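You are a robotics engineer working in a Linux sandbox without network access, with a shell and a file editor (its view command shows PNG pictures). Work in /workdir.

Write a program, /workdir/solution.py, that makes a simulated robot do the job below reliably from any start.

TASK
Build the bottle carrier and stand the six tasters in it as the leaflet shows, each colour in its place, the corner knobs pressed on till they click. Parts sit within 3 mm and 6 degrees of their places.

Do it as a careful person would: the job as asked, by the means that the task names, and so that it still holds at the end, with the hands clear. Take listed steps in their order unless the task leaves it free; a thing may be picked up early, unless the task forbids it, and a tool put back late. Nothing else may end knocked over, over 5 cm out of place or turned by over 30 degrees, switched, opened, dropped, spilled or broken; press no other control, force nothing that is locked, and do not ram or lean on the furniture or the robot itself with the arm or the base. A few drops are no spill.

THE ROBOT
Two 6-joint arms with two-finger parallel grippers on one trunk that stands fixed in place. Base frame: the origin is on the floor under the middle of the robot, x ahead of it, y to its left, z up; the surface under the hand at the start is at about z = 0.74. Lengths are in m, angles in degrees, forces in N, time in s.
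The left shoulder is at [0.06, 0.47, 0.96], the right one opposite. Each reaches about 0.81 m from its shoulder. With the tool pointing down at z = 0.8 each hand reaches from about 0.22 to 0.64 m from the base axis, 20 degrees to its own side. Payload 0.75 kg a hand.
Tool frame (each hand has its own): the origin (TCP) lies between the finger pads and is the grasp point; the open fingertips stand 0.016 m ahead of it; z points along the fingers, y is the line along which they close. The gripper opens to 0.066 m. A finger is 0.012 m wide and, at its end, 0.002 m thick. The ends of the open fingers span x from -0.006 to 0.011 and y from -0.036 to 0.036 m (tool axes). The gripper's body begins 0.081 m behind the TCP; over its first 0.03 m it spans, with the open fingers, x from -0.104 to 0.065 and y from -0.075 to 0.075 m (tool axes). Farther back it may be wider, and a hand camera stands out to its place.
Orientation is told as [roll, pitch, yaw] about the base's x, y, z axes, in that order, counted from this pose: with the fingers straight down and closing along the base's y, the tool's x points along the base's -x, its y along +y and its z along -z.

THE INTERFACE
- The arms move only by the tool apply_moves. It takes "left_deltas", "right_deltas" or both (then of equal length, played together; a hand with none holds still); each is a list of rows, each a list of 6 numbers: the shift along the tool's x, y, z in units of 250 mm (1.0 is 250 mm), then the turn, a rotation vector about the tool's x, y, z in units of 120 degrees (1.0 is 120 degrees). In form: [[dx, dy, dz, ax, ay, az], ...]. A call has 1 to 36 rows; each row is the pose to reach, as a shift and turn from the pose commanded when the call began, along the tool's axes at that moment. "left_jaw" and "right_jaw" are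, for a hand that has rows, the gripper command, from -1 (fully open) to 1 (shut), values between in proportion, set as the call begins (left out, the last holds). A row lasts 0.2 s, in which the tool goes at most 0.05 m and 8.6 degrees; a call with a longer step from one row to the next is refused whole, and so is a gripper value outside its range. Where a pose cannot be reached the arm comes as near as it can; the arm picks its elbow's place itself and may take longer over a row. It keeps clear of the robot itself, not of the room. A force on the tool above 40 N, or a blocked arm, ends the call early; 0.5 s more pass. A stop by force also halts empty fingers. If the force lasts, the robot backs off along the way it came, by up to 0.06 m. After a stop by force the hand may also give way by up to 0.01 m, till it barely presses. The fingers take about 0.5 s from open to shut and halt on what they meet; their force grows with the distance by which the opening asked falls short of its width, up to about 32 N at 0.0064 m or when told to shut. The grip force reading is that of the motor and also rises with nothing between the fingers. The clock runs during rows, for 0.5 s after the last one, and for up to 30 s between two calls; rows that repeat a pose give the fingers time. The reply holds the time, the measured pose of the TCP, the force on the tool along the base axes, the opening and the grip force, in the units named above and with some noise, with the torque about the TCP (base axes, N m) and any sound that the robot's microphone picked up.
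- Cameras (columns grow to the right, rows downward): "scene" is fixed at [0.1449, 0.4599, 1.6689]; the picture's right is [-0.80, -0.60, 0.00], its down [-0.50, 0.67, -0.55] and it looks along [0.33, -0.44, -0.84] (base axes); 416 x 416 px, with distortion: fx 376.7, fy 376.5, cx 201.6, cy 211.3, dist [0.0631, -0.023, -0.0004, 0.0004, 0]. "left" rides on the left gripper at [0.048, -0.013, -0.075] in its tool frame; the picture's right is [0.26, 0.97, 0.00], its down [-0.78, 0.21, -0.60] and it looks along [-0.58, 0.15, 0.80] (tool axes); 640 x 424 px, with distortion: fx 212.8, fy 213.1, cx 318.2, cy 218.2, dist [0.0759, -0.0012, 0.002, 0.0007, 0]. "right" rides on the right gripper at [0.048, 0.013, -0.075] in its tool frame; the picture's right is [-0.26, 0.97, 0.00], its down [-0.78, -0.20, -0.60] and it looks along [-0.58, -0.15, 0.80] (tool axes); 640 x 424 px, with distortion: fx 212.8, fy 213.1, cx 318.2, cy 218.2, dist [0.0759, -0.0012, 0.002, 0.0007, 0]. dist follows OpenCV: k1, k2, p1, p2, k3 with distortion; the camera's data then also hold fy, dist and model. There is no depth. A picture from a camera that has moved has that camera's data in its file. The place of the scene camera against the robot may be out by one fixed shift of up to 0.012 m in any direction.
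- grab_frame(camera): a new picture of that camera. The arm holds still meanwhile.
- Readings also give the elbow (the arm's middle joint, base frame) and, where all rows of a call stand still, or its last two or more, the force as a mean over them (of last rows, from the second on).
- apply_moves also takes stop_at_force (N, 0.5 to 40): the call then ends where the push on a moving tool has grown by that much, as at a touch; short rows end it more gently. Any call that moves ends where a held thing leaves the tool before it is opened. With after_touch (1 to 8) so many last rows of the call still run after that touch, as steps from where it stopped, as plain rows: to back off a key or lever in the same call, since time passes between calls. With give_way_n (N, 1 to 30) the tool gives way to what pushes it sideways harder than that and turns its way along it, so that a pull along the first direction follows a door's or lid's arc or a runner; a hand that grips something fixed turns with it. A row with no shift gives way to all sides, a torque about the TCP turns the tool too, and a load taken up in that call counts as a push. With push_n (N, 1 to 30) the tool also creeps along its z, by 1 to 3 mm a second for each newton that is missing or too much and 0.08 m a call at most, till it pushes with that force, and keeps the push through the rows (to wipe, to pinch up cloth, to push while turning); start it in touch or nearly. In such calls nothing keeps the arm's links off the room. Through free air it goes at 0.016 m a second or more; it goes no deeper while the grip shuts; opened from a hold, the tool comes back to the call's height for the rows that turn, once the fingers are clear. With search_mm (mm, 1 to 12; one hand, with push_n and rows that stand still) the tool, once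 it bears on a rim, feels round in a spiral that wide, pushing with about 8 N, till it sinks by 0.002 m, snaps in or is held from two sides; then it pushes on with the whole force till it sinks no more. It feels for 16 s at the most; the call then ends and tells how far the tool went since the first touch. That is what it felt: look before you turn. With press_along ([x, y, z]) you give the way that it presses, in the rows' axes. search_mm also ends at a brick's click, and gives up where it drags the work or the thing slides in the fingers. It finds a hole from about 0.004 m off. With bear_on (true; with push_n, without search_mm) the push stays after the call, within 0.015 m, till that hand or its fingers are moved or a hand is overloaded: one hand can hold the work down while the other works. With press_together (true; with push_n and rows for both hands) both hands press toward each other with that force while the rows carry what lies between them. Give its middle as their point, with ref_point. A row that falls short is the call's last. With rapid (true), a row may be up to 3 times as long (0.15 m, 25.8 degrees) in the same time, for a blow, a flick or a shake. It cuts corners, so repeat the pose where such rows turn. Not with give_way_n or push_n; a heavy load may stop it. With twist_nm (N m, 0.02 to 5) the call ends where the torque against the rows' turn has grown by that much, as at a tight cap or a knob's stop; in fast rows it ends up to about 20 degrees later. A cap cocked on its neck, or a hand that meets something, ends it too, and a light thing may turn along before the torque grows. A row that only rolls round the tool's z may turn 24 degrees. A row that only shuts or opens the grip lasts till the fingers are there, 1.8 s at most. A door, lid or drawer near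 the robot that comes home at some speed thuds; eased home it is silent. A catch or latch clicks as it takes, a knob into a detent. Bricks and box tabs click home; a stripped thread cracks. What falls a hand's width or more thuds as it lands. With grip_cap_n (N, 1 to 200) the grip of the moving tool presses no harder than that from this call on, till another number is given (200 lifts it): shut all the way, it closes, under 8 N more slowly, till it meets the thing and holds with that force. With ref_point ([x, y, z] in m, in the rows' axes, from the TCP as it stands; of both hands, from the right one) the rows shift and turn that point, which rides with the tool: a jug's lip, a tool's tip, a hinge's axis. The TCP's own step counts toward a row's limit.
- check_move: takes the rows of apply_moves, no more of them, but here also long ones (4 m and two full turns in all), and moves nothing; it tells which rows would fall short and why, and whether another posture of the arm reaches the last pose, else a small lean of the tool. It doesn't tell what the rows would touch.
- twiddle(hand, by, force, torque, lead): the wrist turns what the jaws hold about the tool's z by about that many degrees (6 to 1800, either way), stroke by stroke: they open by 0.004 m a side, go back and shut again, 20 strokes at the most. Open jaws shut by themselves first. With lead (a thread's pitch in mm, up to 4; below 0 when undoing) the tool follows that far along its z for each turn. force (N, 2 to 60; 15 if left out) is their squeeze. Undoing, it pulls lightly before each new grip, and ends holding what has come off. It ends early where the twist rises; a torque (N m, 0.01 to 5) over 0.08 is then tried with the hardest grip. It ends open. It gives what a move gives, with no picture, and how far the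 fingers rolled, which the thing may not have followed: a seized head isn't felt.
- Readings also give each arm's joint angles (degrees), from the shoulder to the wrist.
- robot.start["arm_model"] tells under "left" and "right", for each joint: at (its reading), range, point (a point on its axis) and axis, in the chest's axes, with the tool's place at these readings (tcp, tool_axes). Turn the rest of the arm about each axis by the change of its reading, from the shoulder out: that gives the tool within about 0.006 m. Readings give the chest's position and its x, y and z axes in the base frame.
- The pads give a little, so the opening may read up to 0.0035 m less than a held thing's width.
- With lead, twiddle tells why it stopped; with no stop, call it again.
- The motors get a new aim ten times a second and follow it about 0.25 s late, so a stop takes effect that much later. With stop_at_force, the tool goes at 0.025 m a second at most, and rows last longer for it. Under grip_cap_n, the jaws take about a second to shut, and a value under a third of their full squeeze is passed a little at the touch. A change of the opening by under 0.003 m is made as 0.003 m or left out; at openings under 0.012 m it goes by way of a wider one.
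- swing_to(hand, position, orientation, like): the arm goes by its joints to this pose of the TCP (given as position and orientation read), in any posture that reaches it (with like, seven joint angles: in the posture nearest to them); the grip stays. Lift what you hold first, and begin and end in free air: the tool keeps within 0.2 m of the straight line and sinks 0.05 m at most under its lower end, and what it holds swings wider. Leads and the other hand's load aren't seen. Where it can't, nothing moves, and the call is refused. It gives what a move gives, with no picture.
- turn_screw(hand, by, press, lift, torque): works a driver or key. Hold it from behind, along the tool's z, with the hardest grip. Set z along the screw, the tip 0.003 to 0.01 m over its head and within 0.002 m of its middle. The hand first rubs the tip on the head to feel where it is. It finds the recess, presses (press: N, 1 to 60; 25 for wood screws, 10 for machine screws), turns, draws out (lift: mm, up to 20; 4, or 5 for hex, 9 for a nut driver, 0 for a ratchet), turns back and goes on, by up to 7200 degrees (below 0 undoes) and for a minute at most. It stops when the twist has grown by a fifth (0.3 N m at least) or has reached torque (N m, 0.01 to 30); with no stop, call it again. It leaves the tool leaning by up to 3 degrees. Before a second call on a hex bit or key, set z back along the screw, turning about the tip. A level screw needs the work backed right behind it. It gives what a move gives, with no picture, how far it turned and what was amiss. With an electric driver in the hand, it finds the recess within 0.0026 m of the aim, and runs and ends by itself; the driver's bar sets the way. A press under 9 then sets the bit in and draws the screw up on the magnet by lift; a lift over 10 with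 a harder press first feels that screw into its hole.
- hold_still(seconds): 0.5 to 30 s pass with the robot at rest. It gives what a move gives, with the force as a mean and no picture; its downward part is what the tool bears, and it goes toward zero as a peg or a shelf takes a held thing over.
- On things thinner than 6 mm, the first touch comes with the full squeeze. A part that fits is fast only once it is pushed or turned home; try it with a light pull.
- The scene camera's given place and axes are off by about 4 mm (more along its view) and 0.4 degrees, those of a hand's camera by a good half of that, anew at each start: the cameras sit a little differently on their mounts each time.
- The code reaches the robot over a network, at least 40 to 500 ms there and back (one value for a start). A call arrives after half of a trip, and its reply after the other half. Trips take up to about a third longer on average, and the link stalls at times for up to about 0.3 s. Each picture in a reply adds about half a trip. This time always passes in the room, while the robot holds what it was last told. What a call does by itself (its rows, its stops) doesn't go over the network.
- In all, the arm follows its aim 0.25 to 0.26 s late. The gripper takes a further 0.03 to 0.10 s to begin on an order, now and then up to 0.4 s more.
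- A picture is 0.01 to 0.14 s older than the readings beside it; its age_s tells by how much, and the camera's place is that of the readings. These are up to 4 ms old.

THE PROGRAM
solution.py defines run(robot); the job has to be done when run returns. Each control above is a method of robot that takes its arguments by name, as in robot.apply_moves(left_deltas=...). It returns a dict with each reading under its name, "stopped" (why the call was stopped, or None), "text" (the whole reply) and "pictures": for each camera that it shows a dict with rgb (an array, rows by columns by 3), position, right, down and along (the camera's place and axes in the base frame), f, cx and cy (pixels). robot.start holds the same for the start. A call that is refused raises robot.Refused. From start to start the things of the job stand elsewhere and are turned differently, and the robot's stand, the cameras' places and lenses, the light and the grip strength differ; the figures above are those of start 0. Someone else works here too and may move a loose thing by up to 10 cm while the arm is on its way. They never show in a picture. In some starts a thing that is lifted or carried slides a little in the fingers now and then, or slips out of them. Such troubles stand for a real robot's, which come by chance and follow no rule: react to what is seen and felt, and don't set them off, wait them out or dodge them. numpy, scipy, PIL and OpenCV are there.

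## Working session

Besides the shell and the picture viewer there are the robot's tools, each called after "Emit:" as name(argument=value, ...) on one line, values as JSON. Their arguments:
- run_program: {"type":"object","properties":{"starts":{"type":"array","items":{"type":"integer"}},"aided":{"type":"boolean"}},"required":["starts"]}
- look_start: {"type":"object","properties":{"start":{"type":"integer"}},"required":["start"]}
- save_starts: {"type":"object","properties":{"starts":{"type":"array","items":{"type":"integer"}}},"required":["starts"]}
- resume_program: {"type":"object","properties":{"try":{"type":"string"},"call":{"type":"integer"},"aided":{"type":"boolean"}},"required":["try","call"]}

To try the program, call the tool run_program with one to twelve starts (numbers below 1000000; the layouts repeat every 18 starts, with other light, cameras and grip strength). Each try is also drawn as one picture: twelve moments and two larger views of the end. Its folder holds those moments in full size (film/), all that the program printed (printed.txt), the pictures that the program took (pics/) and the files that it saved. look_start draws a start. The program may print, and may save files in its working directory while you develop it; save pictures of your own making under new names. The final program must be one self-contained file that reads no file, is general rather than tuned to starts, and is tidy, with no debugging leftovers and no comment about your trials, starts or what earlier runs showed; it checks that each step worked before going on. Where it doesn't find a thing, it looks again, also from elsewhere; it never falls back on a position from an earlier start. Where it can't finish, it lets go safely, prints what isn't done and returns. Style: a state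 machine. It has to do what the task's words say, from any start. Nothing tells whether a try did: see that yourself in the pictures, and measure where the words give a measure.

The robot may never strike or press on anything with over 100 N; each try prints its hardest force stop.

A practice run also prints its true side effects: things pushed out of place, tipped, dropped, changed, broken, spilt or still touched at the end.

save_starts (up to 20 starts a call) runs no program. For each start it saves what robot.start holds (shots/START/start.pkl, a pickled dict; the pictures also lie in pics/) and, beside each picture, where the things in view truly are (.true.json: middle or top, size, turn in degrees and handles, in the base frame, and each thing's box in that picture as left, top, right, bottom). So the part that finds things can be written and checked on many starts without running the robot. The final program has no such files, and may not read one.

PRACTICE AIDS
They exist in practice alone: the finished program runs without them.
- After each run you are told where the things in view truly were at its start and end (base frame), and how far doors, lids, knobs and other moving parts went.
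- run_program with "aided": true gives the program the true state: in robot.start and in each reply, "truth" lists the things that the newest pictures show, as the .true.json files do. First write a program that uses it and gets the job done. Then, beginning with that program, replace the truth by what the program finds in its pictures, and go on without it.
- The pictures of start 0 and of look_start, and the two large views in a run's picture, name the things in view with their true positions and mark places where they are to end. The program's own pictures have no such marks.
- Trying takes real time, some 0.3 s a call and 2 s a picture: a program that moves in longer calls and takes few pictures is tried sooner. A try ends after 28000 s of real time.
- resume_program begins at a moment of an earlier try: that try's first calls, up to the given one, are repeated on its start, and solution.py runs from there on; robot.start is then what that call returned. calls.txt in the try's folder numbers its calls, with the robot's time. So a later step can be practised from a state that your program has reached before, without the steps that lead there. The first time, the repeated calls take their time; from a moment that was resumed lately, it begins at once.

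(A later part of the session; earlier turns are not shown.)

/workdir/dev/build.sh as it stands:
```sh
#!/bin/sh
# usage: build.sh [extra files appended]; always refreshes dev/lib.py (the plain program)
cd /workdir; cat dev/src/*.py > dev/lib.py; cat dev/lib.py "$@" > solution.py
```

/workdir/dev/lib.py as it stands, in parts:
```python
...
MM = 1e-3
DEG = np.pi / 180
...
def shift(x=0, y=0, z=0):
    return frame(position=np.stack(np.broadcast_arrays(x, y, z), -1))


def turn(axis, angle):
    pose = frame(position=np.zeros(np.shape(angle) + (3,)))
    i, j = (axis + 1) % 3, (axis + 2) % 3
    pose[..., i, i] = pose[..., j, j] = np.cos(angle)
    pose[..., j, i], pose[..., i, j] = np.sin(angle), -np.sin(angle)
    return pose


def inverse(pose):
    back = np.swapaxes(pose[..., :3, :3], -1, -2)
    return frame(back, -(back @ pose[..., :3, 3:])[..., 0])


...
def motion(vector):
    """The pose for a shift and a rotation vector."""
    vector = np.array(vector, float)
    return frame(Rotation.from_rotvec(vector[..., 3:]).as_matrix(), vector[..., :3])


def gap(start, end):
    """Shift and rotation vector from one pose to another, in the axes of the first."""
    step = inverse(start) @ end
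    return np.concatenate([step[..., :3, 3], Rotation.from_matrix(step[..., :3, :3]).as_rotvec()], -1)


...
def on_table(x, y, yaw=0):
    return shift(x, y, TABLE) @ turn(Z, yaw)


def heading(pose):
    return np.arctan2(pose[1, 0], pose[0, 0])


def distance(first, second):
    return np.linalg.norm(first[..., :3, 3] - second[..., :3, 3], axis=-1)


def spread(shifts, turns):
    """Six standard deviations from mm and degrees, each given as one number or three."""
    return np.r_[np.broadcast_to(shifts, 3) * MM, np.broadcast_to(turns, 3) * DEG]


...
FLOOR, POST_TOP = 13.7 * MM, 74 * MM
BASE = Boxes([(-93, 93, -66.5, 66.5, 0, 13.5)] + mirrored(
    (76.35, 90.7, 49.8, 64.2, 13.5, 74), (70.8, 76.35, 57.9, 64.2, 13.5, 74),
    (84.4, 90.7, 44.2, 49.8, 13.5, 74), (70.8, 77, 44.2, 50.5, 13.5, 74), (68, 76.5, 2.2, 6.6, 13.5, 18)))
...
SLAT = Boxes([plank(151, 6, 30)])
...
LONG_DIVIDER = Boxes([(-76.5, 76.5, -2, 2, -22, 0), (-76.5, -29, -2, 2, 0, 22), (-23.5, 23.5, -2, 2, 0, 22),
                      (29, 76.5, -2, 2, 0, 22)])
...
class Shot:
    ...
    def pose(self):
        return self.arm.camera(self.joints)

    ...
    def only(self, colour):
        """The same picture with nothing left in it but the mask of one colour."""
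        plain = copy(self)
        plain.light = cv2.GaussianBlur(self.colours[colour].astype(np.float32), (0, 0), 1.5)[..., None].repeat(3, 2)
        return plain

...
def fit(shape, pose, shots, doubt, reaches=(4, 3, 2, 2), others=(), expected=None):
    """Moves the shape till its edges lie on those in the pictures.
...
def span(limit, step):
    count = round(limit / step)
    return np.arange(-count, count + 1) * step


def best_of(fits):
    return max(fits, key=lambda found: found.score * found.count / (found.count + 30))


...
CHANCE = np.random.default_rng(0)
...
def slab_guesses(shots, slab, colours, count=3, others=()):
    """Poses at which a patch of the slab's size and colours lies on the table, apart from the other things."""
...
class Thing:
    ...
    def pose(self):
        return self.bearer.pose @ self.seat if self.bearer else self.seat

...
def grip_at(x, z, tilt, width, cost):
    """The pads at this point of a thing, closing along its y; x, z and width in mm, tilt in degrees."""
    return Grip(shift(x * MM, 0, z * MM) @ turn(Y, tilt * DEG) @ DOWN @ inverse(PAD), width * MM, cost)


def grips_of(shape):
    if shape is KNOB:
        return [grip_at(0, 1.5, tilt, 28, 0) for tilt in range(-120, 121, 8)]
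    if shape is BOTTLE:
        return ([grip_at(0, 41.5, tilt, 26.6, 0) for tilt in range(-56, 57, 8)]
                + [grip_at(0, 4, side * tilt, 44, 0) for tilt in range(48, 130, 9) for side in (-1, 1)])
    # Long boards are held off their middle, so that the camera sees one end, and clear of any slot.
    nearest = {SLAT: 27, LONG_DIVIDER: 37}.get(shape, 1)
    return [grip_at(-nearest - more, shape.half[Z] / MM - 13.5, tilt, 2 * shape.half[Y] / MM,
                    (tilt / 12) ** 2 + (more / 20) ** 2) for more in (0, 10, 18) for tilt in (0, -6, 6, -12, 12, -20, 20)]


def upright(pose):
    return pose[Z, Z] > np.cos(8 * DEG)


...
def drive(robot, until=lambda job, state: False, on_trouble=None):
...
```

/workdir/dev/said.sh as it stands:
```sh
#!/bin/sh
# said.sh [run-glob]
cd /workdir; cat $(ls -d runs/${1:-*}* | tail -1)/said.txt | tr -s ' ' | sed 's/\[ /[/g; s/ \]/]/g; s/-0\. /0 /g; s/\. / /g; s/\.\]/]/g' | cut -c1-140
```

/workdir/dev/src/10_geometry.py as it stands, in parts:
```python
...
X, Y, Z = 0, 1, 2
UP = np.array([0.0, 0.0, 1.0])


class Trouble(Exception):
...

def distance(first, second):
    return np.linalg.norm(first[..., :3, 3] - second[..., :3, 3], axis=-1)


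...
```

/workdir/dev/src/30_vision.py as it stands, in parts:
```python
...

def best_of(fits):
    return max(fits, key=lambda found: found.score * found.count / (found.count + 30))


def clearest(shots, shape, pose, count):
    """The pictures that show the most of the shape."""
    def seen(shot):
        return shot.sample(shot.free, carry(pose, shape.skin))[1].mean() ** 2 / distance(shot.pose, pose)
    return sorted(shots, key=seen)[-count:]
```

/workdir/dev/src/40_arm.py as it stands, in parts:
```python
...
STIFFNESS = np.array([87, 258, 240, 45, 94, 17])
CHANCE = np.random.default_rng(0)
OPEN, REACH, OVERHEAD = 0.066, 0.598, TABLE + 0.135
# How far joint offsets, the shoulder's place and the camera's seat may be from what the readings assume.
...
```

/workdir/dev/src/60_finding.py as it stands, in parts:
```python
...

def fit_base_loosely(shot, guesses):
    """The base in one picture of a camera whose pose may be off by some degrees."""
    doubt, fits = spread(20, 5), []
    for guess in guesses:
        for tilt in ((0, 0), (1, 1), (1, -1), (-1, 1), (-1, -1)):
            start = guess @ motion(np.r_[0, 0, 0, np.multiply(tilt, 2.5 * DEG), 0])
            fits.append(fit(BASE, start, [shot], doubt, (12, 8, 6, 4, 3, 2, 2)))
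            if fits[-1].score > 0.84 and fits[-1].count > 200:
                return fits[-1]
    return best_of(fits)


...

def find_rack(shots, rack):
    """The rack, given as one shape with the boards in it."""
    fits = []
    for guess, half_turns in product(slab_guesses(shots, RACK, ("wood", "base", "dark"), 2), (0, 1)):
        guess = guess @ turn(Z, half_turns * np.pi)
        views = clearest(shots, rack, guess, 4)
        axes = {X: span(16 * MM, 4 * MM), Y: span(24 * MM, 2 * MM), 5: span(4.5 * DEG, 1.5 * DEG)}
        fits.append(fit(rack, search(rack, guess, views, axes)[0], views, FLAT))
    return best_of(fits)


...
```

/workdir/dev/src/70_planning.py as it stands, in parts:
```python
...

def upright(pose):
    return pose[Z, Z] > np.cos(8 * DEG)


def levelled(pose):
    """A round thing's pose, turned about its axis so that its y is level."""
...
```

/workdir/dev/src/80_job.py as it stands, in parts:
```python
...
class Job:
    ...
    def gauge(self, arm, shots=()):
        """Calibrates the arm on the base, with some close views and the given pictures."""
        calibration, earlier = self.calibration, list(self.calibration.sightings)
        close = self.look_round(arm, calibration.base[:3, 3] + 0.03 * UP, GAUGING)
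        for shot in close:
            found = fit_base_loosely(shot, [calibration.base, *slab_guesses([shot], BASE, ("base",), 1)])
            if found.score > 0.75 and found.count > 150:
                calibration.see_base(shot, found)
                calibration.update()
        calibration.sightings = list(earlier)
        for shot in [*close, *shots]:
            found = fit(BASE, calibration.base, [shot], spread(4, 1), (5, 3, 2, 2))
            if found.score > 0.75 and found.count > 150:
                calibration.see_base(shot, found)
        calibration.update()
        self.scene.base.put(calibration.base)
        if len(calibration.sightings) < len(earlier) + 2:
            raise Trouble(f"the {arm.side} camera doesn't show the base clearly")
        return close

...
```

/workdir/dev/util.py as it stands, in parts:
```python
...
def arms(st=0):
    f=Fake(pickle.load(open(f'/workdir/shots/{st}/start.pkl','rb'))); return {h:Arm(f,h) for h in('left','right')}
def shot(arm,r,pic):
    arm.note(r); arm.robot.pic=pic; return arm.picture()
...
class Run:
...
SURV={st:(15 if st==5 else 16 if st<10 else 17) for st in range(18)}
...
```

View /workdir/v/a.png

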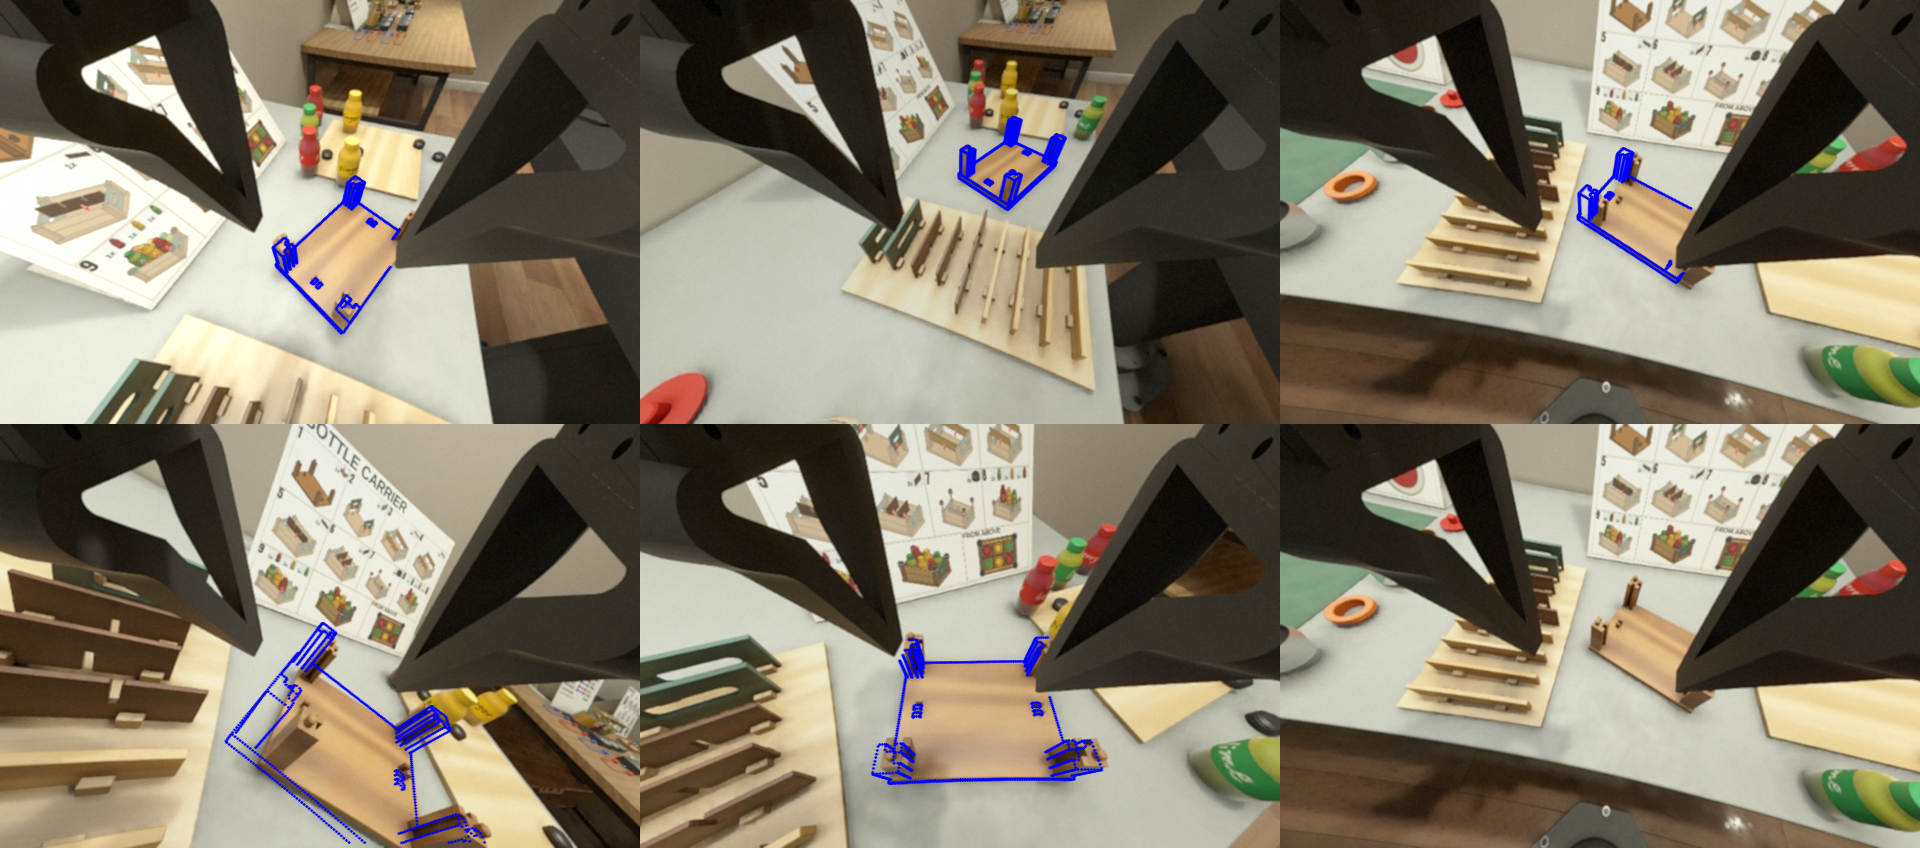

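```bash
cd /workdir; export OMP_NUM_THREADS=1; python - <<'E'
import re
p='dev/src/70_planning.py'; s=open(p).read()
old=s[s.index("    # Long boards are held off their middle"):s.index("def upright")]
new='''    # Long boards are held off their middle, so that the camera sees one end, clear of any slot and above the rack's blocks.
    nearest, depth = {SLAT: (27, 10), LONG_DIVIDER: (37, 13.5)}.get(shape, (1, 13.5))
    return [grip_at(-nearest - more, shape.half[Z] / MM - depth, tilt, 2 * shape.half[Y] / MM,
                    (tilt / 12) ** 2 + (more / 20) ** 2) for more in (0, 10, 18) for tilt in (0, -6, 6, -12, 12, -20, 20)]


'''
open(p,'w').write(s.replace(old,new))
E
dev/build.sh dev/hook.py; cp solution.py dev/lib.py
cat > dev/t_b.py <<'E'
from util import *
import lib
def loose2(shot, guesses):
    doubt, fits = spread(20, 5), []
    eye=shot.pose[:3,3]
    for guess, scale in product(guesses,(1,1.09,0.92)):
        start = shift(*(scale-1)*(guess[:3,3]-eye)) @ guess
        rough = fit(PLATE, start, [shot.only("base")], doubt, (16,10,6)).pose
        for s in (rough,):
            fits.append(fit(BASE, s, [shot], doubt, (8, 6, 4, 3, 2, 2)))
            if fits[-1].score > 0.84 and fits[-1].count > 200: return fits[-1]
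    return best_of(fits)
PLATE=BASE
def loose3(shot, guesses):
    doubt, fits = spread(20, 5), []
    eye=shot.pose[:3,3]
    for guess in guesses:
        starts=[shift(*scale*(guess[:3,3]-eye)) @ guess @ shift(z=FLOOR)@motion([0,0,0,a,b,0])@shift(z=-FLOOR) for scale,a,b in product((0,.08,-.08),*[span(4*DEG,4*DEG)]*2)]
        r=sorted((fit(BASE, s, [shot], doubt, (10,6)) for s in starts),key=lambda f:-f.score)
        fits+=[fit(BASE,f.pose,[shot],doubt,(6,4,3,2,2)) for f in r[:4]]
        b=best_of(fits)
        if b.score > 0.84 and b.count > 200: break
    return b
def loose4(shot, guesses):
    doubt, fits = spread(20, 5), []
    eye=shot.pose[:3,3]; mask=shot.only("base")
    for guess in guesses:
        for scale,a,b in [(0,0,0),*product((.08,-.06),(-3*DEG,3*DEG),(-3*DEG,3*DEG))]:
            s=shift(*scale*(guess[:3,3]-eye)) @ guess @motion([0,0,0,a,b,0])
            fits.append(fit(BASE,s,[shot],doubt,(16,12,8,6,4,3,2,2)))
            if fits[-1].score > 0.84 and fits[-1].count > 200: return fits[-1]
    return best_of(fits)
F=dict(a=fit_base_loosely,b=loose2,c=loose3,d=loose4)
res={k:[] for k in F}; T={k:0 for k in F}
sets=[(30,5),(30,0),(30,1),(30,2)]+[(SURV[st],st) for st in (3,4,6,7,8,9,10,11,13,14,15,16,17)]
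for n,st in sets[int(sys.argv[1])::2]:
    R=Run(n,st); E=R.log['errors']['left']; base=on_table(*R.log['spots'][0])
    L=[i for i in range(min(len(R),52 if (n,st)==(30,5) else 29)) if R.log['shots'][i][0]=='left']
    line=''
    for i in L[2:6]+L[6:8]:
        R.arms['left'].errors=E; s=R[i]; rel=inverse(s.pose)@base
        g=fit(BASE,base,[s],spread(4,1)); 
        if g.count<400 or g.score<.7: continue
        R.arms['left'].errors=np.r_[np.zeros(9),E[9:]]
        own=slab_guesses([s], BASE, ("base",), 1)[0]
        line+=' | %.2f '%g.score
        for k,f in F.items():
            t=time.time(); r=f(s,own @ turn(Z, np.array([0, 15,-15]) * DEG)); T[k]+=time.time()-t
            e=min((gap(rel@turn(Z,a),inverse(s.pose)@r.pose)*U for a in (0,np.pi)),key=lambda e:abs(e[5]))
            ok=np.abs(e[:3]).max()<4 and np.abs(e[3:]).max()<1.5; res[k].append(ok); line+=k if ok else '-'
    print(n,st,(E[3:6]/DEG).round(1),line,flush=True)
print({k:(sum(v),len(v),round(T[k])) for k,v in res.items()})
E
cd dev; (timeout 560 python t_b.py 0 > /tmp/b0.txt 2>&1 &) ; timeout 560 python t_b.py 1; sleep 5; cat /tmp/b0.txt
```

```text
30 0 [ 2.2  0.7 -2.3]  | 0.90 ---- | 0.93 ---- | 0.92 ab-d | 0.93 abcd | 0.91 ab-d
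30 2 [ 1.3  1.6 -1.8]  | 0.83 abcd | 0.90 abcd | 0.94 ---- | 0.88 ---- | 0.90 -bcd | 0.94 abcd
16 4 [ 2.  -0.8  1.3]  | 0.80 ---- | 0.89 ---- | 0.85 abcd | 0.90 abcd | 0.90 -b-d
16 7 [-1.2  2.2 -1.5]  | 0.84 abcd | 0.92 ab-d | 0.93 ---- | 0.94 a--d | 0.93 -b-d
16 9 [1.3 0.3 0.3]  | 0.95 abcd | 0.92 ---- | 0.93 ab-d | 0.93 ---- | 0.91 a--- | 0.93 -b-d
17 11 [ 0.8 -1.9  4.2]  | 0.79 abcd | 0.87 abcd | 0.85 abcd | 0.85 ---- | 0.87 abcd | 0.87 abcd
17 14 [-1.   1.4 -0.3]  | 0.88 abcd | 0.92 a-cd | 0.92 ---- | 0.92 abcd | 0.94 abcd
17 16 [ 0.1 -0.7 -0.3]  | 0.76 abcd | 0.81 abcd | 0.85 ab-- | 0.83 ---- | 0.86 abcd | 0.81 -b-d
{'a': (np.int64(27), 44, 23), 'b': (np.int64(29), 44, 18), 'c': (np.int64(21), 44, 68), 'd': (np.int64(30), 44, 43)}
30 5 [-3.9 -1.5 -3.5]  | 0.80 abcd | 0.83 --cd | 0.88 ---- | 0.87 ---- | 0.85 abcd | 0.85 ----
30 1 [-1.6 -0.9  2.3]  | 0.87 ---- | 0.91 abcd | 0.92 abcd | 0.89 abcd | 0.86 ---d
16 3 [ 1.5 -0.1 -0.4]  | 0.89 abcd | 0.87 abcd | 0.84 ---- | 0.85 abcd | 0.90 abcd | 0.88 abcd
16 6 [ 1.7 -1.3  1.8]  | 0.79 abcd | 0.80 abcd | 0.85 ---- | 0.82 abcd | 0.82 abcd | 0.86 -b-d
16 8 [-0.8  1.8  1.5]  | 0.89 abcd | 0.94 abcd | 0.97 abcd | 0.94 -b-d | 0.93 abcd
17 10 [-2.3 -3.7  0.4]  | 0.79 ---- | 0.87 abcd | 0.89 abcd | 0.86 abcd | 0.90 -b-d
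17 13 [ 4.1  0.6 -0.4]  | 0.80 ---- | 0.86 abcd | 0.87 abcd | 0.84 abcd | 0.87 -bcd
17 15 [-1.1  1.   1.6]  | 0.80 abcd | 0.87 abcd | 0.86 ---- | 0.83 ---- | 0.86 abcd | 0.85 -b-d
```

```bash
cd /workdir/dev; export OMP_NUM_THREADS=1; cat > t_b.py <<'E'
from util import *
def loose(shot, guesses):
    doubt, fits, eye, mask = spread(20, 5), [], shot.pose[:3,3], shot.only("base")
    for guess in guesses:
        starts=[fit(BASE, shift(*scale*(guess[:3,3]-eye)) @ guess, [mask], doubt, (16,10,6)).pose for scale in (0,.09,-.08)]
        starts+=[guess @ motion([0,0,0,a,b,0]) for a,b in ((0,0),*product((-2.5*DEG,2.5*DEG),repeat=2))]
        for s in starts:
            fits.append(fit(BASE, s, [shot], doubt, (10, 7, 5, 3, 2, 2)))
            if fits[-1].score > 0.84 and fits[-1].count > 200: return fits[-1]
    return best_of(fits)
res=[]; ims=[]
sets=[(30,5),(30,0),(30,1),(30,2)]+[(SURV[st],st) for st in (3,4,6,7,8,9,10,11,13,14,15,16,17)]
for n,st in sets[int(sys.argv[1])::2]:
    R=Run(n,st); E=R.log['errors']['left']; base=on_table(*R.log['spots'][0])
    L=[i for i in range(min(len(R),52 if (n,st)==(30,5) else 29)) if R.log['shots'][i][0]=='left']
    line=''
    for i in L[2:6]+L[6:8]:
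        R.arms['left'].errors=E; s=R[i]; rel=inverse(s.pose)@base
        g=fit(BASE,base,[s],spread(4,1)); 
        if g.count<400 or g.score<.7: continue
        R.arms['left'].errors=np.r_[np.zeros(9),E[9:]]
        owns=slab_guesses([s], BASE, ("base",), 3); own=owns[0]
        r=loose(s,own @ turn(Z, np.array([0, 15,-15,30,-30,90,60,-60]) * DEG))
        e=min((gap(rel@turn(Z,a),inverse(s.pose)@r.pose)*U for a in (0,np.pi)),key=lambda e:abs(e[5]))
        ok=np.abs(e[:3]).max()<4 and np.abs(e[3:]).max()<1.5; res.append(ok)
        if not ok:
            print(n,st,i,'%.2f/%.2f'%(r.score,g.score),e.round(0),'own',[(round(distance(o,s.pose@rel)*1e3),round(((heading(o)-heading(base))/DEG+90)%180-90)) for o in owns],flush=True)
print(sum(res),len(res))
E
(timeout 560 python t_b.py 0 > /tmp/b0.txt 2>&1 &) ; timeout 560 python t_b.py 1; sleep 15; cat /tmp/b0.txt
```

```text
30 0 2 0.72/0.90 [ -6. -26. -22.  -1.  -1.   1.] own [(23, 8), (39, 88), (39, -27)]
30 0 3 0.51/0.93 [-16.  19. -31.  -3.  -4.  -3.] own [(39, -87), (11, -2), (317, 63)]
30 2 4 0.38/0.94 [ 90. -32. -93.  -4.  -0.  88.] own [(61, -85), (56, 65), (46, -85)]
30 2 5 0.63/0.88 [-1. -2. -3.  0.  1.  2.] own [(18, 5), (13, 20), (280, -70)]
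16 4 2 0.72/0.80 [-4. -9. -9. -1. -1.  1.] own [(15, 12), (37, -88), (47, -43)]
16 4 3 0.44/0.89 [-19.   1.  -0.   1.  -2.  -2.] own [(33, -88), (26, 2), (528, -38)]
16 7 4 0.52/0.93 [ -6. -14. -26.  -3.   5.  -6.] own [(8, 5), (35, 85), (42, -80)]
16 9 3 0.54/0.92 [ -9. -10. -42.  -2.  -4.   4.] own [(25, -7), (29, -72), (59, 38)]
16 9 5 0.57/0.93 [-10.  19. -35.  -0.   5.  -4.] own [(32, -72), (42, -62), (25, -2)]
16 9 6 0.68/0.91 [-0. -2. -2.  1. -1.  2.] own [(3, 3), (34, 88), (232, 78)]
17 11 5 0.66/0.85 [-3. -3. -4.  0.  1.  2.] own [(14, -5), (20, 30), (379, -60)]
17 14 3 0.71/0.92 [-2. -2. -5.  1.  2.  2.] own [(5, 2), (19, 27), (506, 42)]
17 14 5 0.45/0.92 [ 25.  25.   6.   5.   4. -87.] own [(33, -58), (43, -73), (309, 22)]
17 16 4 0.60/0.85 [-1. -3. -5.  0.  1.  1.] own [(6, 2), (35, -88), (49, -68)]
17 16 5 0.47/0.83 [-25.   8. -11.   3.  -1.  -0.] own [(50, 87), (62, 2), (41, -68)]
29 44
30 5 3 0.75/0.83 [-0. -1. -1. -2.  1.  0.] own [(14, -1), (31, 84), (448, 9)]
30 5 4 0.32/0.88 [ 25. -37. -50.   1.   4.  90.] own [(45, 29), (39, 84), (242, 29)]
30 5 5 0.50/0.87 [ 11. -13. -18.  -3.   9.  -8.] own [(27, -6), (31, -81), (32, -61)]
30 5 18 0.45/0.85 [ -5. -13. -19.   1.  11.   0.] own [(30, -1), (38, 89), (269, 39)]
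30 1 2 0.65/0.87 [ -8. -31. -29.  -2.  -1.   2.] own [(27, 26), (36, -89), (52, -39)]
30 1 18 0.64/0.86 [ 2.  0. -1. -0.  2.  1.] own [(14, 6), (10, -24), (243, 76)]
16 3 4 0.36/0.84 [  9. -47.  -5.   9. -12. -17.] own [(51, 13), (33, -27), (74, -87)]
16 6 4 0.27/0.85 [ 30. -41. -51.  -3.  -0.  -2.] own [(60, 30), (270, -40), (263, 15)]
17 10 2 0.47/0.79 [-11. -13.  11.  -2.  -1.  -2.] own [(44, 5), (45, 25), (277, 25)]
17 13 2 0.50/0.80 [-11. -44. -47. -10.   2.   2.] own [(33, 19), (43, 89), (41, -26)]
17 15 4 0.67/0.86 [-0. -3. -6.  1. -1.  1.] own [(4, 4), (33, 89), (253, -6)]
17 15 5 0.49/0.83 [-21.   4.  -6.   2.  -1.  -0.] own [(34, 89), (34, -66), (286, 34)]
17 17 2 0.77/0.90 [-2. -4. -6. -2.  2. -1.] own [(12, 9), (38, -86), (233, -46)]
17 17 4 0.34/0.90 [ 41. -34. -56.  -6.  -2.   8.] own [(50, 44), (55, -71), (62, -26)]
36 50
```

```bash
cd /workdir/dev; export OMP_NUM_THREADS=1; python - <<'E'
s=open('t_b.py').read()
a=s.index('def loose'); b=s.index('res=[]')
s=s[:a]+'''def loose(shot, guesses):
    doubt, eye, mask = spread(20, 5), shot.pose[:3,3], shot.only("base")
    fits=[fit(BASE, fit(BASE, g, [mask], doubt, (16,10,6)).pose, [shot], doubt, (8,5,3,2)) for g in guesses]
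    for k in range(90):
        fits.sort(key=lambda f:-f.score*f.count/(f.count+30))
        if fits[0].score > 0.82 and fits[0].count > 200 and k>3: break
        p=fits[min(CHANCE.geometric(.5),len(fits))-1].pose; size=CHANCE.uniform(.3,1.5)
        p=shift(*CHANCE.normal()*size*.05*(p[:3,3]-eye)) @ p @ motion(CHANCE.normal(size=6)*size*spread(3,2.5))
        fits.append(fit(BASE, p, [shot], doubt, (10, 6, 4, 2, 2)))
    return best_of(fits)
'''+s[b:]
s=s.replace("own @ turn(Z, np.array([0, 15,-15,30,-30,90,60,-60]) * DEG)","[o@turn(Z,a*DEG) for o in owns for a in (0,25,-25)]")
open('t_b.py','w').write(s)
E
(timeout 560 python t_b.py 0 > /tmp/b0.txt 2>&1 &) ; time timeout 560 python t_b.py 1; sleep 15; cat /tmp/b0.txt
```

```text
30 2 4 0.45/0.94 [ 66. -30. -73.   6.  10.  88.] own [(61, -85), (56, 65), (46, -85)]
16 7 4 0.50/0.93 [  4.   3.   1.  11.   1. -13.] own [(8, 5), (35, 85), (42, -80)]
16 9 6 0.86/0.91 [ 0. -0. -5. -1.  0. -0.] own [(3, 3), (34, 88), (232, 78)]
17 14 3 0.87/0.92 [-3. -1. -6. -1.  3.  0.] own [(5, 2), (19, 27), (506, 42)]
17 14 5 0.53/0.92 [225. 204.  10.  -1.   1.  25.] own [(33, -58), (43, -73), (309, 22)]
17 16 5 0.42/0.83 [31. 11. -0. 10. -6. 89.] own [(50, 87), (62, 2), (41, -68)]
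38 44
30 5 5 0.80/0.87 [ 18. -42. -61. -24.  -3.   1.] own [(27, -6), (31, -81), (32, -61)]
30 5 18 0.52/0.85 [ 120. -236.    3.   17.    7.   36.] own [(30, -1), (38, 89), (269, 39)]
16 3 4 0.40/0.84 [ 14. -26. -25.  -5.  11. -11.] own [(51, 13), (33, -27), (74, -87)]
16 6 4 0.43/0.85 [269.  91. -17.   6.   1. -44.] own [(60, 30), (270, -40), (263, 15)]
17 15 5 0.39/0.83 [ 19.  23.  23.  13.  12. -84.] own [(34, 89), (34, -66), (286, 34)]
17 17 4 0.39/0.90 [-60.  19. -71.   4.  -4. -70.] own [(50, 44), (55, -71), (62, -26)]
44 50
real	1m33.943s
user	1m32.642s
sys	0m0.291s
```

```bash
cd /workdir; export OMP_NUM_THREADS=1; python - <<'E'
p='dev/src/60_finding.py'; s=open(p).read()
a=s.index('def fit_base_loosely'); b=s.index('def find_rack')
s=s[:a]+'''def fit_base_loosely(shot, guesses=()):
    """The base in one picture of a camera whose pose may be off by some degrees.

    The best fits so far are jolted and fitted anew, to get them off edges that are only nearly right.
    """
    doubt, eye, mask = spread(20, 5), shot.pose[:3, 3], shot.only("base")
    guesses = [*guesses, *(guess @ turn(Z, angle) for guess in slab_guesses([shot], BASE, ("base",))
                           for angle in span(25 * DEG, 25 * DEG))]
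    fits = [fit(BASE, fit(BASE, guess, [mask], doubt, (16, 10, 6)).pose, [shot], doubt, (8, 5, 3, 2))
            for guess in guesses]
    for count in range(90):
        fits.sort(key=merit_of, reverse=True)
        if fits[0].score > 0.82 and fits[0].count > 200 and count > 8:
            break
        pose, jolt = fits[min(CHANCE.geometric(0.5), len(fits)) - 1].pose, CHANCE.normal(size=7) * CHANCE.uniform(0.3, 1.5)
        pose = shift(*0.05 * jolt[6] * (pose[:3, 3] - eye)) @ pose @ motion(jolt[:6] * spread(3, 2.5))
        fits.append(fit(BASE, pose, [shot], doubt, (10, 6, 4, 2, 2)))
    return best_of(fits)


def find_base(shots):
    """Where the base stands, roughly; None unless one picture shows it clearly or two agree on it."""
    for guess in slab_guesses(shots, BASE, ("base",)):
        headings = []
        for shot in clearest(shots, BASE, guess, 3)[::-1]:
            found = fit_base_loosely(shot)
            if found.score > 0.7 and found.count > 150 and distance(found.pose, guess) < 0.09 and upright(found.pose):
                if found.score > 0.82 or any(abs(np.sin(heading(found.pose) - other)) < 0.1 for other in headings):
                    return on_table(*guess[:2, 3], heading(found.pose))
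                headings.append(heading(found.pose))
    return None


'''+s[b:]
open(p,'w').write(s)
p='dev/src/30_vision.py'; s=open(p).read()
s=s.replace('''def best_of(fits):
    return max(fits, key=lambda found: found.score * found.count / (found.count + 30))
''','''def merit_of(found):
    return found.score * found.count / (found.count + 30)


def best_of(fits):
    return max(fits, key=merit_of)
''')
open(p,'w').write(s)
p='dev/src/80_job.py'; s=open(p).read()
s=s.replace('''fit_base_loosely(shot, [calibration.base, *slab_guesses([shot], BASE, ("base",), 1)])
            if found.score > 0.75 and found.count > 150:''','''fit_base_loosely(shot, [calibration.base])
            if found.score > 0.75 and found.count > 150 and upright(found.pose):''')
open(p,'w').write(s)
p='dev/src/70_planning.py'; s=open(p).read()
s=s.replace('''def upright(pose):
    return pose[Z, Z] > np.cos(8 * DEG)


''','')
open(p,'w').write(s)
p='dev/src/10_geometry.py'; s=open(p).read()
s=s.replace('''def distance(first''','''def upright(pose):
    return pose[Z, Z] > np.cos(10 * DEG)


def distance(first''')
s=s.replace('''UP = np.array([0.0, 0.0, 1.0])
''','''UP = np.array([0.0, 0.0, 1.0])
CHANCE = np.random.default_rng(0)
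''')
open(p,'w').write(s)
p='dev/src/40_arm.py'; s=open(p).read()
s=s.replace('CHANCE = np.random.default_rng(0)\n','')
open(p,'w').write(s)
E
cat > dev/x_all.py <<'E'
def run(robot):
    drive(robot, lambda job, state: job.troubles > 5)
E
python dev/mk.py dev/x_all.py; cd dev; timeout 500 python t_plan.py 2>&1 | tail -20 | cut -c1-200
```

```text
0 40s [360.  40.]-0 eL3/0 eL3/0 sL3/0 sL3/0 sL3/0 sL3/0 lL3/0 sL3/0 sL3/0 kR3/0 kR3/8 kR4/24 kR9/48~ kL3/8 rR3/8 yR3/16 gR4/24 gR2/0 yR2/0 rR3/8
1 62s [360.  40.]4 eL3/0 eL3/0 sL3/0 sL3/0 sL3/0 sL3/0 lL3/0 sL3/0 sL3/0 kR2/0 kR3/8 kR4/8 gR2/0~ kR6/32 rR3/8 yR3/16 gR4/24 gR2/0 rL3/8 yR15/129~ yR8/48~ yR3/0
2 25s [360.  40.]-178 eL3/0 eL3/0 sL3/0 sL3/0 sL3/0 sL3/0 lL3/0 sL3/0 sL3/0 kR2/0 kR3/8 kR3/8 kR6/32 rR3/8 yR3/16 gR4/24 gR2/0 yR2/0 rR3/8
4 39s [360.  40.]68 eL3/0 eL3/0 sL3/0 sL3/0 sL3/0 sL3/0 lL3/0 sL3/0 sL3/0 kR2/0 kR2/0 kR4/24 kR5/24 gR2/0 yR3/8 rR4/24 yR3/8 gR4/24 rR14/120~ rR8/48~ rR2/0
5 42s [420.  80.]6 eL3/0 eL5/6 sL3/0 sL3/0 sL3/0 sL3/0 lL3/0 sL3/0 sL3/0 kR2/0 kR4/24 kR5/24 kR7/24~ kL4/16 rR4/24 yR5/32 gR5/0~ gL3/8 gR4/16 yR4/24 rR5/32
6 25s [360.  50.]62 eL3/0 eL3/0 sL3/0 sL3/0 sL3/0 sL3/0 lL3/0 sL3/0 sL3/0 kR2/0 kR2/0 kR5/32 kR5/32 gR2/0 yR3/8 rR4/24 rR2/0 yR3/8 gL3/16
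7 33s [400.  30.]-3 eL3/6 eL7/12 sL3/0 sL3/0 sL3/0 sL3/0 lL3/0 sL3/0 sL3/0 kR2/0 kR3/8 kR3/16 kR6/32 rR3/8 yR3/16 gR4/24 yR3/8 rR3/16 gR3/16
8 118s aside:gre3 [360.  40.]3 eL3/0 eL3/0 sL3/0 sL3/0 sL3/0 sL3/0 lL3/0 sL3/0 sL3/0 kR2/0 kR4/24 kR8/48~ kR3/8 kR15/72~ kR6/32 rR3/8 yR3/16 gR4/24 rR3/8 gR8/48~ gR2/0 yR12/111~ yR8/48~ yR3/0
9 80s [400. 100.]-1 eL3/0 eL3/0 sL3/0 sL3/0 sL3/0 sL3/0 lL3/0 sL3/0 sL3/0 kR2/0 kL3/8 kL4/0 kR4/24 rR5/24 gR5/0~ gL3/8 yR6/32 gR3/16 rR7/40 yR9/48~ yL3/8
10 91s [370.  50.]-175 eL3/0 eL3/0 sL3/0 sL3/0 sL3/0 sL3/0 lL3/0 sL3/0 sL3/0 kR2/0 kR3/16 kR10/72~ kR3/8 rR3/8~ kR7/0~ kL4/16 rR3/8 yR3/16 gR4/24 gR2/0 yR3/8 rR3/16
11 62s [380.  80.]90 eL3/0 eL6/6 sL3/0 sL3/0 sL3/0 sL3/0 lL3/0 sL3/0 sL3/0 kR2/0 kR3/8 kR6/32 gR2/0~ kR8/24~ kL5/16 gR3/8 yR4/24 rR6/0~ rL3/16 yR3/16 rR3/16 gR5/32
13 86s [360.  50.]6 eL3/0 eL3/0 sL3/0 sL3/0 sL3/0 sL3/0 lL3/0 sL3/0 sL3/0 kR2/0 kR3/8 kR3/8 kR6/32 rR3/8 yR3/16 gR4/24 gR2/0 yR12/111~ yR9/48~ yR3/8 rR16/111~ rR9/48~ rR3/16
14 87s [360.  40.]60 eL3/0 eL3/0 sL3/0 sL3/0 sL3/0 sL3/0 lL3/0 sL3/0 sL3/0 kR2/0 kR2/0 kR5/24 kR5/32 gR2/0 yR3/8 rR9/48~ rL3/16 yR3/8 rR11/84~ rR2/0 gR13/111~ gR9/48~ gL3/16
15 54s [360.  50.]-9 eL3/0 eL3/0 sL3/0 sL3/0 sL3/0 sL3/0 lL3/0 sL3/0 sL3/0 kR2/0 kR3/0 kR3/16 kR8/0~ kL4/8 rR3/16 yR3/16 gR4/24 gR2/0 rR3/8 yR10/57~ yR3/8
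16 41s [350.  40.]68 eL3/0 eL3/0 sL3/0 sL3/0 sL3/0 sL3/0 lL3/0 sL3/0 sL3/0 kR2/0 kR2/0 kR4/24 kR6/24 gR2/0 yR3/8 rR4/24 rR2/0 yR3/8 gR4/16
```

Emit:
run_program(starts=[0,3,4,5,7,8,9,10,11,12,13,14], aided=true)

```text
start 0: the program ran to its end; ended at 1583 s after 602 calls; force stops 0; side effects: none; picture: runs/031_start0/film.png
truly, at the start (base frame, m): carrier base middle [0.419, 0.043, 0.782], turned 22.0 degrees; side slat middle [0.332, 0.337, 0.765], turned -90.0 degrees; side slat middle [0.368, 0.337, 0.765], turned -90.0 degrees; side slat middle [0.404, 0.337, 0.765], turned -90.0 degrees; side slat middle [0.44, 0.337, 0.765], turned -90.0 degrees; long divider middle [0.476, 0.337, 0.772], turned -90.0 degrees; short divider middle [0.512, 0.336, 0.772], turned -90.0 degrees; short divider middle [0.548, 0.336, 0.772], turned -90.0 degrees; end board middle [0.584, 0.336, 0.78], turned -90.0 degrees; end board middle [0.62, 0.336, 0.78], turned -90.0 degrees; berry taster bottle middle [0.625, -0.239, 0.788], turned 167.0 degrees; ginger taster bottle middle [0.465, -0.302, 0.798], turned 130.0 degrees; lime taster bottle middle [0.544, -0.379, 0.798], turned 40.0 degrees; lime taster bottle middle [0.425, -0.23, 0.798], turned -108.0 degrees; ginger taster bottle middle [0.621, -0.387, 0.788], turned -149.0 degrees; berry taster bottle middle [0.286, -0.166, 0.788], turned 64.0 degrees
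truly, at the end (base frame, m): carrier base middle [0.363, 0.041, 0.782], turned 2.0 degrees; side slat middle [0.361, 0.095, 0.769], turned 2.0 degrees; side slat middle [0.364, -0.013, 0.769], turned 2.0 degrees; side slat middle [0.361, 0.095, 0.799], turned 2.0 degrees; side slat middle [0.364, -0.013, 0.799], turned 2.0 degrees; long divider middle [0.364, 0.041, 0.776], turned 2.0 degrees; short divider middle [0.39, 0.042, 0.776], turned 92.0 degrees; short divider middle [0.337, 0.041, 0.776], turned 92.0 degrees; end board middle [0.282, 0.038, 0.784], turned 91.0 degrees; end board middle [0.444, 0.043, 0.784], turned -88.0 degrees; berry taster bottle middle [0.625, -0.239, 0.788], turned 167.0 degrees; ginger taster bottle middle [0.465, -0.302, 0.798], turned 130.0 degrees; lime taster bottle middle [0.544, -0.379, 0.798], turned 40.0 degrees; lime taster bottle middle [0.425, -0.23, 0.798], turned -108.0 degrees; ginger taster bottle middle [0.621, -0.387, 0.788], turned -149.0 degrees; berry taster bottle middle [0.286, -0.166, 0.788], turned 64.0 degrees
pick: the fingers missed the knob
survey: row 3 steps farther than a row can; nothing moved
survey: row 3 steps farther than a row can; nothing moved
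survey: row 3 steps farther than a row can; nothing moved
survey: row 3 steps farther than a row can; nothing moved
survey: row 3 steps farther than a row can; nothing moved

start 3: the program ran to its end; ended at 2305 s after 832 calls; force stops 0; side effects: none; picture: runs/031_start3/film.png
truly, at the start (base frame, m): carrier base middle [0.478, 0.111, 0.782], turned 82.0 degrees; side slat middle [0.297, 0.428, 0.765], turned -90.0 degrees; side slat middle [0.333, 0.428, 0.765], turned -90.0 degrees; side slat middle [0.369, 0.428, 0.765], turned -90.0 degrees; side slat middle [0.405, 0.428, 0.765], turned -90.0 degrees; long divider middle [0.441, 0.428, 0.772], turned -90.0 degrees; short divider middle [0.477, 0.428, 0.772], turned -90.0 degrees; short divider middle [0.513, 0.429, 0.772], turned -90.0 degrees; end board middle [0.549, 0.429, 0.78], turned -90.0 degrees; end board middle [0.585, 0.429, 0.78], turned -90.0 degrees; berry taster bottle middle [0.623, -0.148, 0.788], turned 156.0 degrees; ginger taster bottle middle [0.308, -0.071, 0.788], turned -98.0 degrees; lime taster bottle middle [0.417, -0.075, 0.798], turned -34.0 degrees; lime taster bottle middle [0.557, 0.031, 0.762], turned -180.0 degrees; ginger taster bottle middle [0.543, -0.243, 0.798], turned 0.0 degrees; berry taster bottle middle [0.465, -0.239, 0.798], turned 103.0 degrees
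truly, at the end (base frame, m): carrier base middle [0.341, 0.073, 0.782], turned 83.0 degrees; side slat middle [0.394, 0.067, 0.769], turned -97.0 degrees; side slat middle [0.287, 0.08, 0.769], turned -97.0 degrees; side slat middle [0.394, 0.067, 0.799], turned -97.0 degrees; side slat middle [0.287, 0.08, 0.799], turned -97.0 degrees; long divider middle [0.341, 0.073, 0.776], turned -97.0 degrees; short divider middle [0.344, 0.099, 0.776], turned 173.0 degrees; short divider middle [0.338, 0.047, 0.776], turned 173.0 degrees; end board middle [0.351, 0.153, 0.784], turned -7.0 degrees; end board middle [0.33, -0.006, 0.784], turned -7.0 degrees; berry taster bottle middle [0.623, -0.148, 0.788], turned 156.0 degrees; ginger taster bottle middle [0.293, -0.048, 0.788], turned -98.0 degrees; lime taster bottle middle [0.534, -0.154, 0.798], turned -34.0 degrees; lime taster bottle middle [0.557, 0.031, 0.762], turned -180.0 degrees; ginger taster bottle middle [0.543, -0.243, 0.798], turned 0.0 degrees; berry taster bottle middle [0.503, -0.079, 0.798], turned 103.0 degrees
pick: the green bottle isn't where it was
press: the right arm can't reach along the line
choose: there is no way to bring a knob to its place
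choose: there is no way to bring a knob to its place
choose: there is no way to bring a knob to its place
choose: there is no way to bring a knob to its place

start 4: the simulator could not run this start; take another

start 5: the simulator could not run this start; take another

start 7: the simulator could not run this start; take another

start 8: the simulator could not run this start; take another

start 9: the program ran to its end; ended at 2754 s after 959 calls; force stops 0; side effects: carrier bottle2 on the floor; picture: runs/031_start9/film.png
truly, at the start (base frame, m): carrier base middle [0.504, 0.204, 0.782], turned 66.0 degrees; side slat middle [0.361, 0.469, 0.765], turned -94.0 degrees; side slat middle [0.396, 0.466, 0.765], turned -94.0 degrees; side slat middle [0.432, 0.463, 0.765], turned -94.0 degrees; side slat middle [0.468, 0.461, 0.765], turned -94.0 degrees; long divider middle [0.504, 0.458, 0.772], turned -94.0 degrees; short divider middle [0.54, 0.455, 0.772], turned -94.0 degrees; short divider middle [0.576, 0.453, 0.772], turned -94.0 degrees; end board middle [0.612, 0.45, 0.78], turned -94.0 degrees; end board middle [0.648, 0.447, 0.78], turned -94.0 degrees; berry taster bottle middle [0.584, -0.104, 0.798], turned 82.0 degrees; ginger taster bottle middle [0.308, -0.186, 0.762], turned 93.0 degrees; lime taster bottle middle [0.58, -0.204, 0.798], turned 63.0 degrees; lime taster bottle middle [0.51, -0.226, 0.798], turned 78.0 degrees; ginger taster bottle middle [0.66, -0.099, 0.788], turned 179.0 degrees; berry taster bottle middle [0.606, -0.015, 0.798], turned -24.0 degrees
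truly, at the end (base frame, m): carrier base middle [0.393, 0.123, 0.782], turned 82.0 degrees; side slat middle [0.447, 0.115, 0.769], turned -98.0 degrees; side slat middle [0.447, 0.115, 0.799], turned -98.0 degrees; side slat middle [0.339, 0.131, 0.799], turned -98.0 degrees; long divider middle [0.393, 0.122, 0.776], turned -98.0 degrees; short divider middle [0.397, 0.148, 0.776], turned 172.0 degrees; short divider middle [0.389, 0.097, 0.776], turned 175.0 degrees; end board middle [0.405, 0.203, 0.784], turned -8.0 degrees; end board middle [0.382, 0.043, 0.784], turned -8.0 degrees; berry taster bottle middle [0.428, 0.17, 0.802], turned -8.0 degrees; ginger taster bottle middle [0.308, -0.186, 0.762], turned 93.0 degrees; lime taster bottle middle [0.411, 0.065, 0.802], turned 123.0 degrees; ginger taster bottle middle [0.66, -0.099, 0.788], turned 179.0 degrees; berry taster bottle middle [0.463, -0.229, 0.798], turned -69.0 degrees; corner knob middle [0.325, 0.049, 0.823], turned 159.0 degrees; corner knob middle [0.349, 0.214, 0.823], turned 47.0 degrees
pick: this is no yellow bottle
pick: this is no yellow bottle
pick: this is no yellow bottle
pick: this is no yellow bottle
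pick: this is no yellow bottle
set_down: the green bottle isn't where it was

start 10: the program ran to its end; ended at 5493 s after 1561 calls; force stops 0; side effects: none; picture: runs/031_start10/film.png
truly, at the start (base frame, m): carrier base middle [0.425, 0.036, 0.782], turned -24.0 degrees; side slat middle [0.29, 0.326, 0.765], turned -89.0 degrees; side slat middle [0.326, 0.327, 0.765], turned -89.0 degrees; side slat middle [0.362, 0.328, 0.765], turned -89.0 degrees; side slat middle [0.398, 0.329, 0.765], turned -89.0 degrees; long divider middle [0.434, 0.329, 0.772], turned -89.0 degrees; short divider middle [0.47, 0.33, 0.772], turned -89.0 degrees; short divider middle [0.506, 0.331, 0.772], turned -89.0 degrees; end board middle [0.542, 0.332, 0.78], turned -89.0 degrees; end board middle [0.578, 0.332, 0.78], turned -89.0 degrees; berry taster bottle middle [0.616, -0.24, 0.788], turned -12.0 degrees; ginger taster bottle middle [0.436, -0.35, 0.798], turned -79.0 degrees; lime taster bottle middle [0.51, -0.312, 0.798], turned 138.0 degrees; lime taster bottle middle [0.427, -0.245, 0.798], turned 92.0 degrees; ginger taster bottle middle [0.563, -0.39, 0.798], turned -55.0 degrees; berry taster bottle middle [0.306, -0.264, 0.788], turned 178.0 degrees
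truly, at the end (base frame, m): carrier base middle [0.353, 0.059, 0.782], turned 1.0 degrees; side slat middle [0.353, 0.112, 0.769], turned 1.0 degrees; side slat middle [0.354, 0.004, 0.769], turned 1.0 degrees; side slat middle [0.352, 0.113, 0.799], turned 1.0 degrees; side slat middle [0.354, 0.004, 0.799], turned 1.0 degrees; long divider middle [0.354, 0.059, 0.776], turned 1.0 degrees; short divider middle [0.38, 0.059, 0.776], turned 91.0 degrees; short divider middle [0.328, 0.059, 0.776], turned 90.0 degrees; end board middle [0.273, 0.057, 0.784], turned 91.0 degrees; end board middle [0.434, 0.06, 0.784], turned 91.0 degrees; berry taster bottle middle [0.31, -0.375, 0.788], turned -27.0 degrees; ginger taster bottle middle [0.437, -0.35, 0.798], turned -79.0 degrees; lime taster bottle middle [0.439, -0.119, 0.788], turned 138.0 degrees; lime taster bottle middle [0.428, -0.245, 0.798], turned 92.0 degrees; ginger taster bottle middle [0.529, -0.208, 0.798], turned -55.0 degrees; berry taster bottle middle [0.306, -0.264, 0.788], turned 178.0 degrees
pick: the fingers missed the knob
not done: the knob of step 7
not done: the knob of step 7
not done: the red bottle of step 8
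not done: the yellow bottle of step 8
not done: the green bottle of step 8
not done: the red bottle of step 9
not done: the yellow bottle of step 9
not done: the green bottle of step 9

start 11: the simulator could not run this start; take another

start 12: the simulator could not run this start; take another

start 13: the simulator could not run this start; take another

start 14: the simulator could not run this start; take another
```

```bash
cd /workdir; ls runs | grep 031; ls runs/031_start4; for s in 0 3 9 10; do echo == $s; dev/said.sh 031_start$s | grep -n "TROUBLE\|ERROR\|Error" | cut -c1-120 | head -8; done; dev/said.sh 031_start0 | grep -n -B12 -A25 "missed the knob" | cut -c1-120
```

```text
031_start0
031_start10
031_start11
031_start12
031_start13
031_start14
031_start3
031_start4
031_start5
031_start7
031_start8
031_start9
pics
printed.txt
solution.py
== 0
235:TROUBLE pick the fingers missed the knob
238:ERROR elf.send(aims + 2 * aims[-1:] + [aims[-1] - way * lag], **options)
255:ERROR elf.send(aims + 2 * aims[-1:] + [aims[-1] - way * lag], **options)
272:ERROR elf.send(aims + 2 * aims[-1:] + [aims[-1] - way * lag], **options)
289:ERROR elf.send(aims + 2 * aims[-1:] + [aims[-1] - way * lag], **options)
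306:ERROR elf.send(aims + 2 * aims[-1:] + [aims[-1] - way * lag], **options)
== 3
8:TROUBLE pick the green bottle isn't where it was
229:TROUBLE press the right arm can't reach along the line
258:TROUBLE choose there is no way to bring a knob to its place
263:TROUBLE choose there is no way to bring a knob to its place
268:TROUBLE choose there is no way to bring a knob to its place
273:TROUBLE choose there is no way to bring a knob to its place
== 9
288:TROUBLE pick this is no yellow bottle
296:TROUBLE pick this is no yellow bottle
304:TROUBLE pick this is no yellow bottle
312:TROUBLE pick this is no yellow bottle
320:TROUBLE pick this is no yellow bottle
336:TROUBLE set_down the green bottle isn't where it was
== 10
234:TROUBLE pick the fingers missed the knob
223- pic157 n539 [-0.1 -0.4 1.4 0 0.3 0.3] B0.79 [-0.3 -0.1 -0.2] H0.71 F 1.9 
224-[540 press knob r pic158]
225- press 10.0 [0.6, 0.9, 13.5] [-0.8 -0.1 -1.2]
226- SOUND heard: snap
227- press 14.0 [-0.6, -4.4, 14.9] [-0.3 -0.1 -1.6]
228- press -0.0 [2.2, 6.3, -0.1] [0.1 0 -1.5]
229-[550 check knob r pic159]
230- find_again pic160 0.93 180 [0 -0.2 0.2 1.1 -0.5 0]
231-[556 choose knob r pic161]
232-[556 pick knob r pic161]
233- find_again pic161 0.88 72 [-0.3 -1.4 0.1 0.9 -0.6 -0]
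234- find_again pic162 0.86 143 [-0.1 -0.2 0.1 0.2 0.1 0]
235:TROUBLE pick the fingers missed the knob
236-[567 recover knob r pic163]
237-[573 survey knob r pic163]
238-ERROR elf.send(aims + 2 * aims[-1:] + [aims[-1] - way * lag], **options)
239- ~~~~~~~~~^^^^^^^^^^^^^^^^^^^^^^^^^^^^^^^^^^^^^^^^^^^^^^^^^^^^^^^^^^
240- File "solution.py", line 676, in send
241- self.note(self.robot.apply_moves(**{self.side + "_deltas": rows.tolist()}, **options))
242- ~~~~~~~~~~~~~~~~~~~~~~^^^^^^^^^^^^^^^^^^^^^^^^^^^^^^^^^^^^^^^^^^^^^^^^^^^^^
243- File "solution.py", line 1854, in g
244- s.n += 1; r = f(**k)
245- ~^^^^^
248- ~~~~~~~~~~~~^^
251-Refused: row 3 steps farther than a row can; nothing moved
252-
253-[574 recover knob r pic163]
254-[580 survey knob r pic163]
255-ERROR elf.send(aims + 2 * aims[-1:] + [aims[-1] - way * lag], **options)
256- ~~~~~~~~~^^^^^^^^^^^^^^^^^^^^^^^^^^^^^^^^^^^^^^^^^^^^^^^^^^^^^^^^^^
257- File "solution.py", line 676, in send
258- self.note(self.robot.apply_moves(**{self.side + "_deltas": rows.tolist()}, **options))
259- ~~~~~~~~~~~~~~~~~~~~~~^^^^^^^^^^^^^^^^^^^^^^^^^^^^^^^^^^^^^^^^^^^^^^^^^^^^^
260- File "solution.py", line 1854, in g
```

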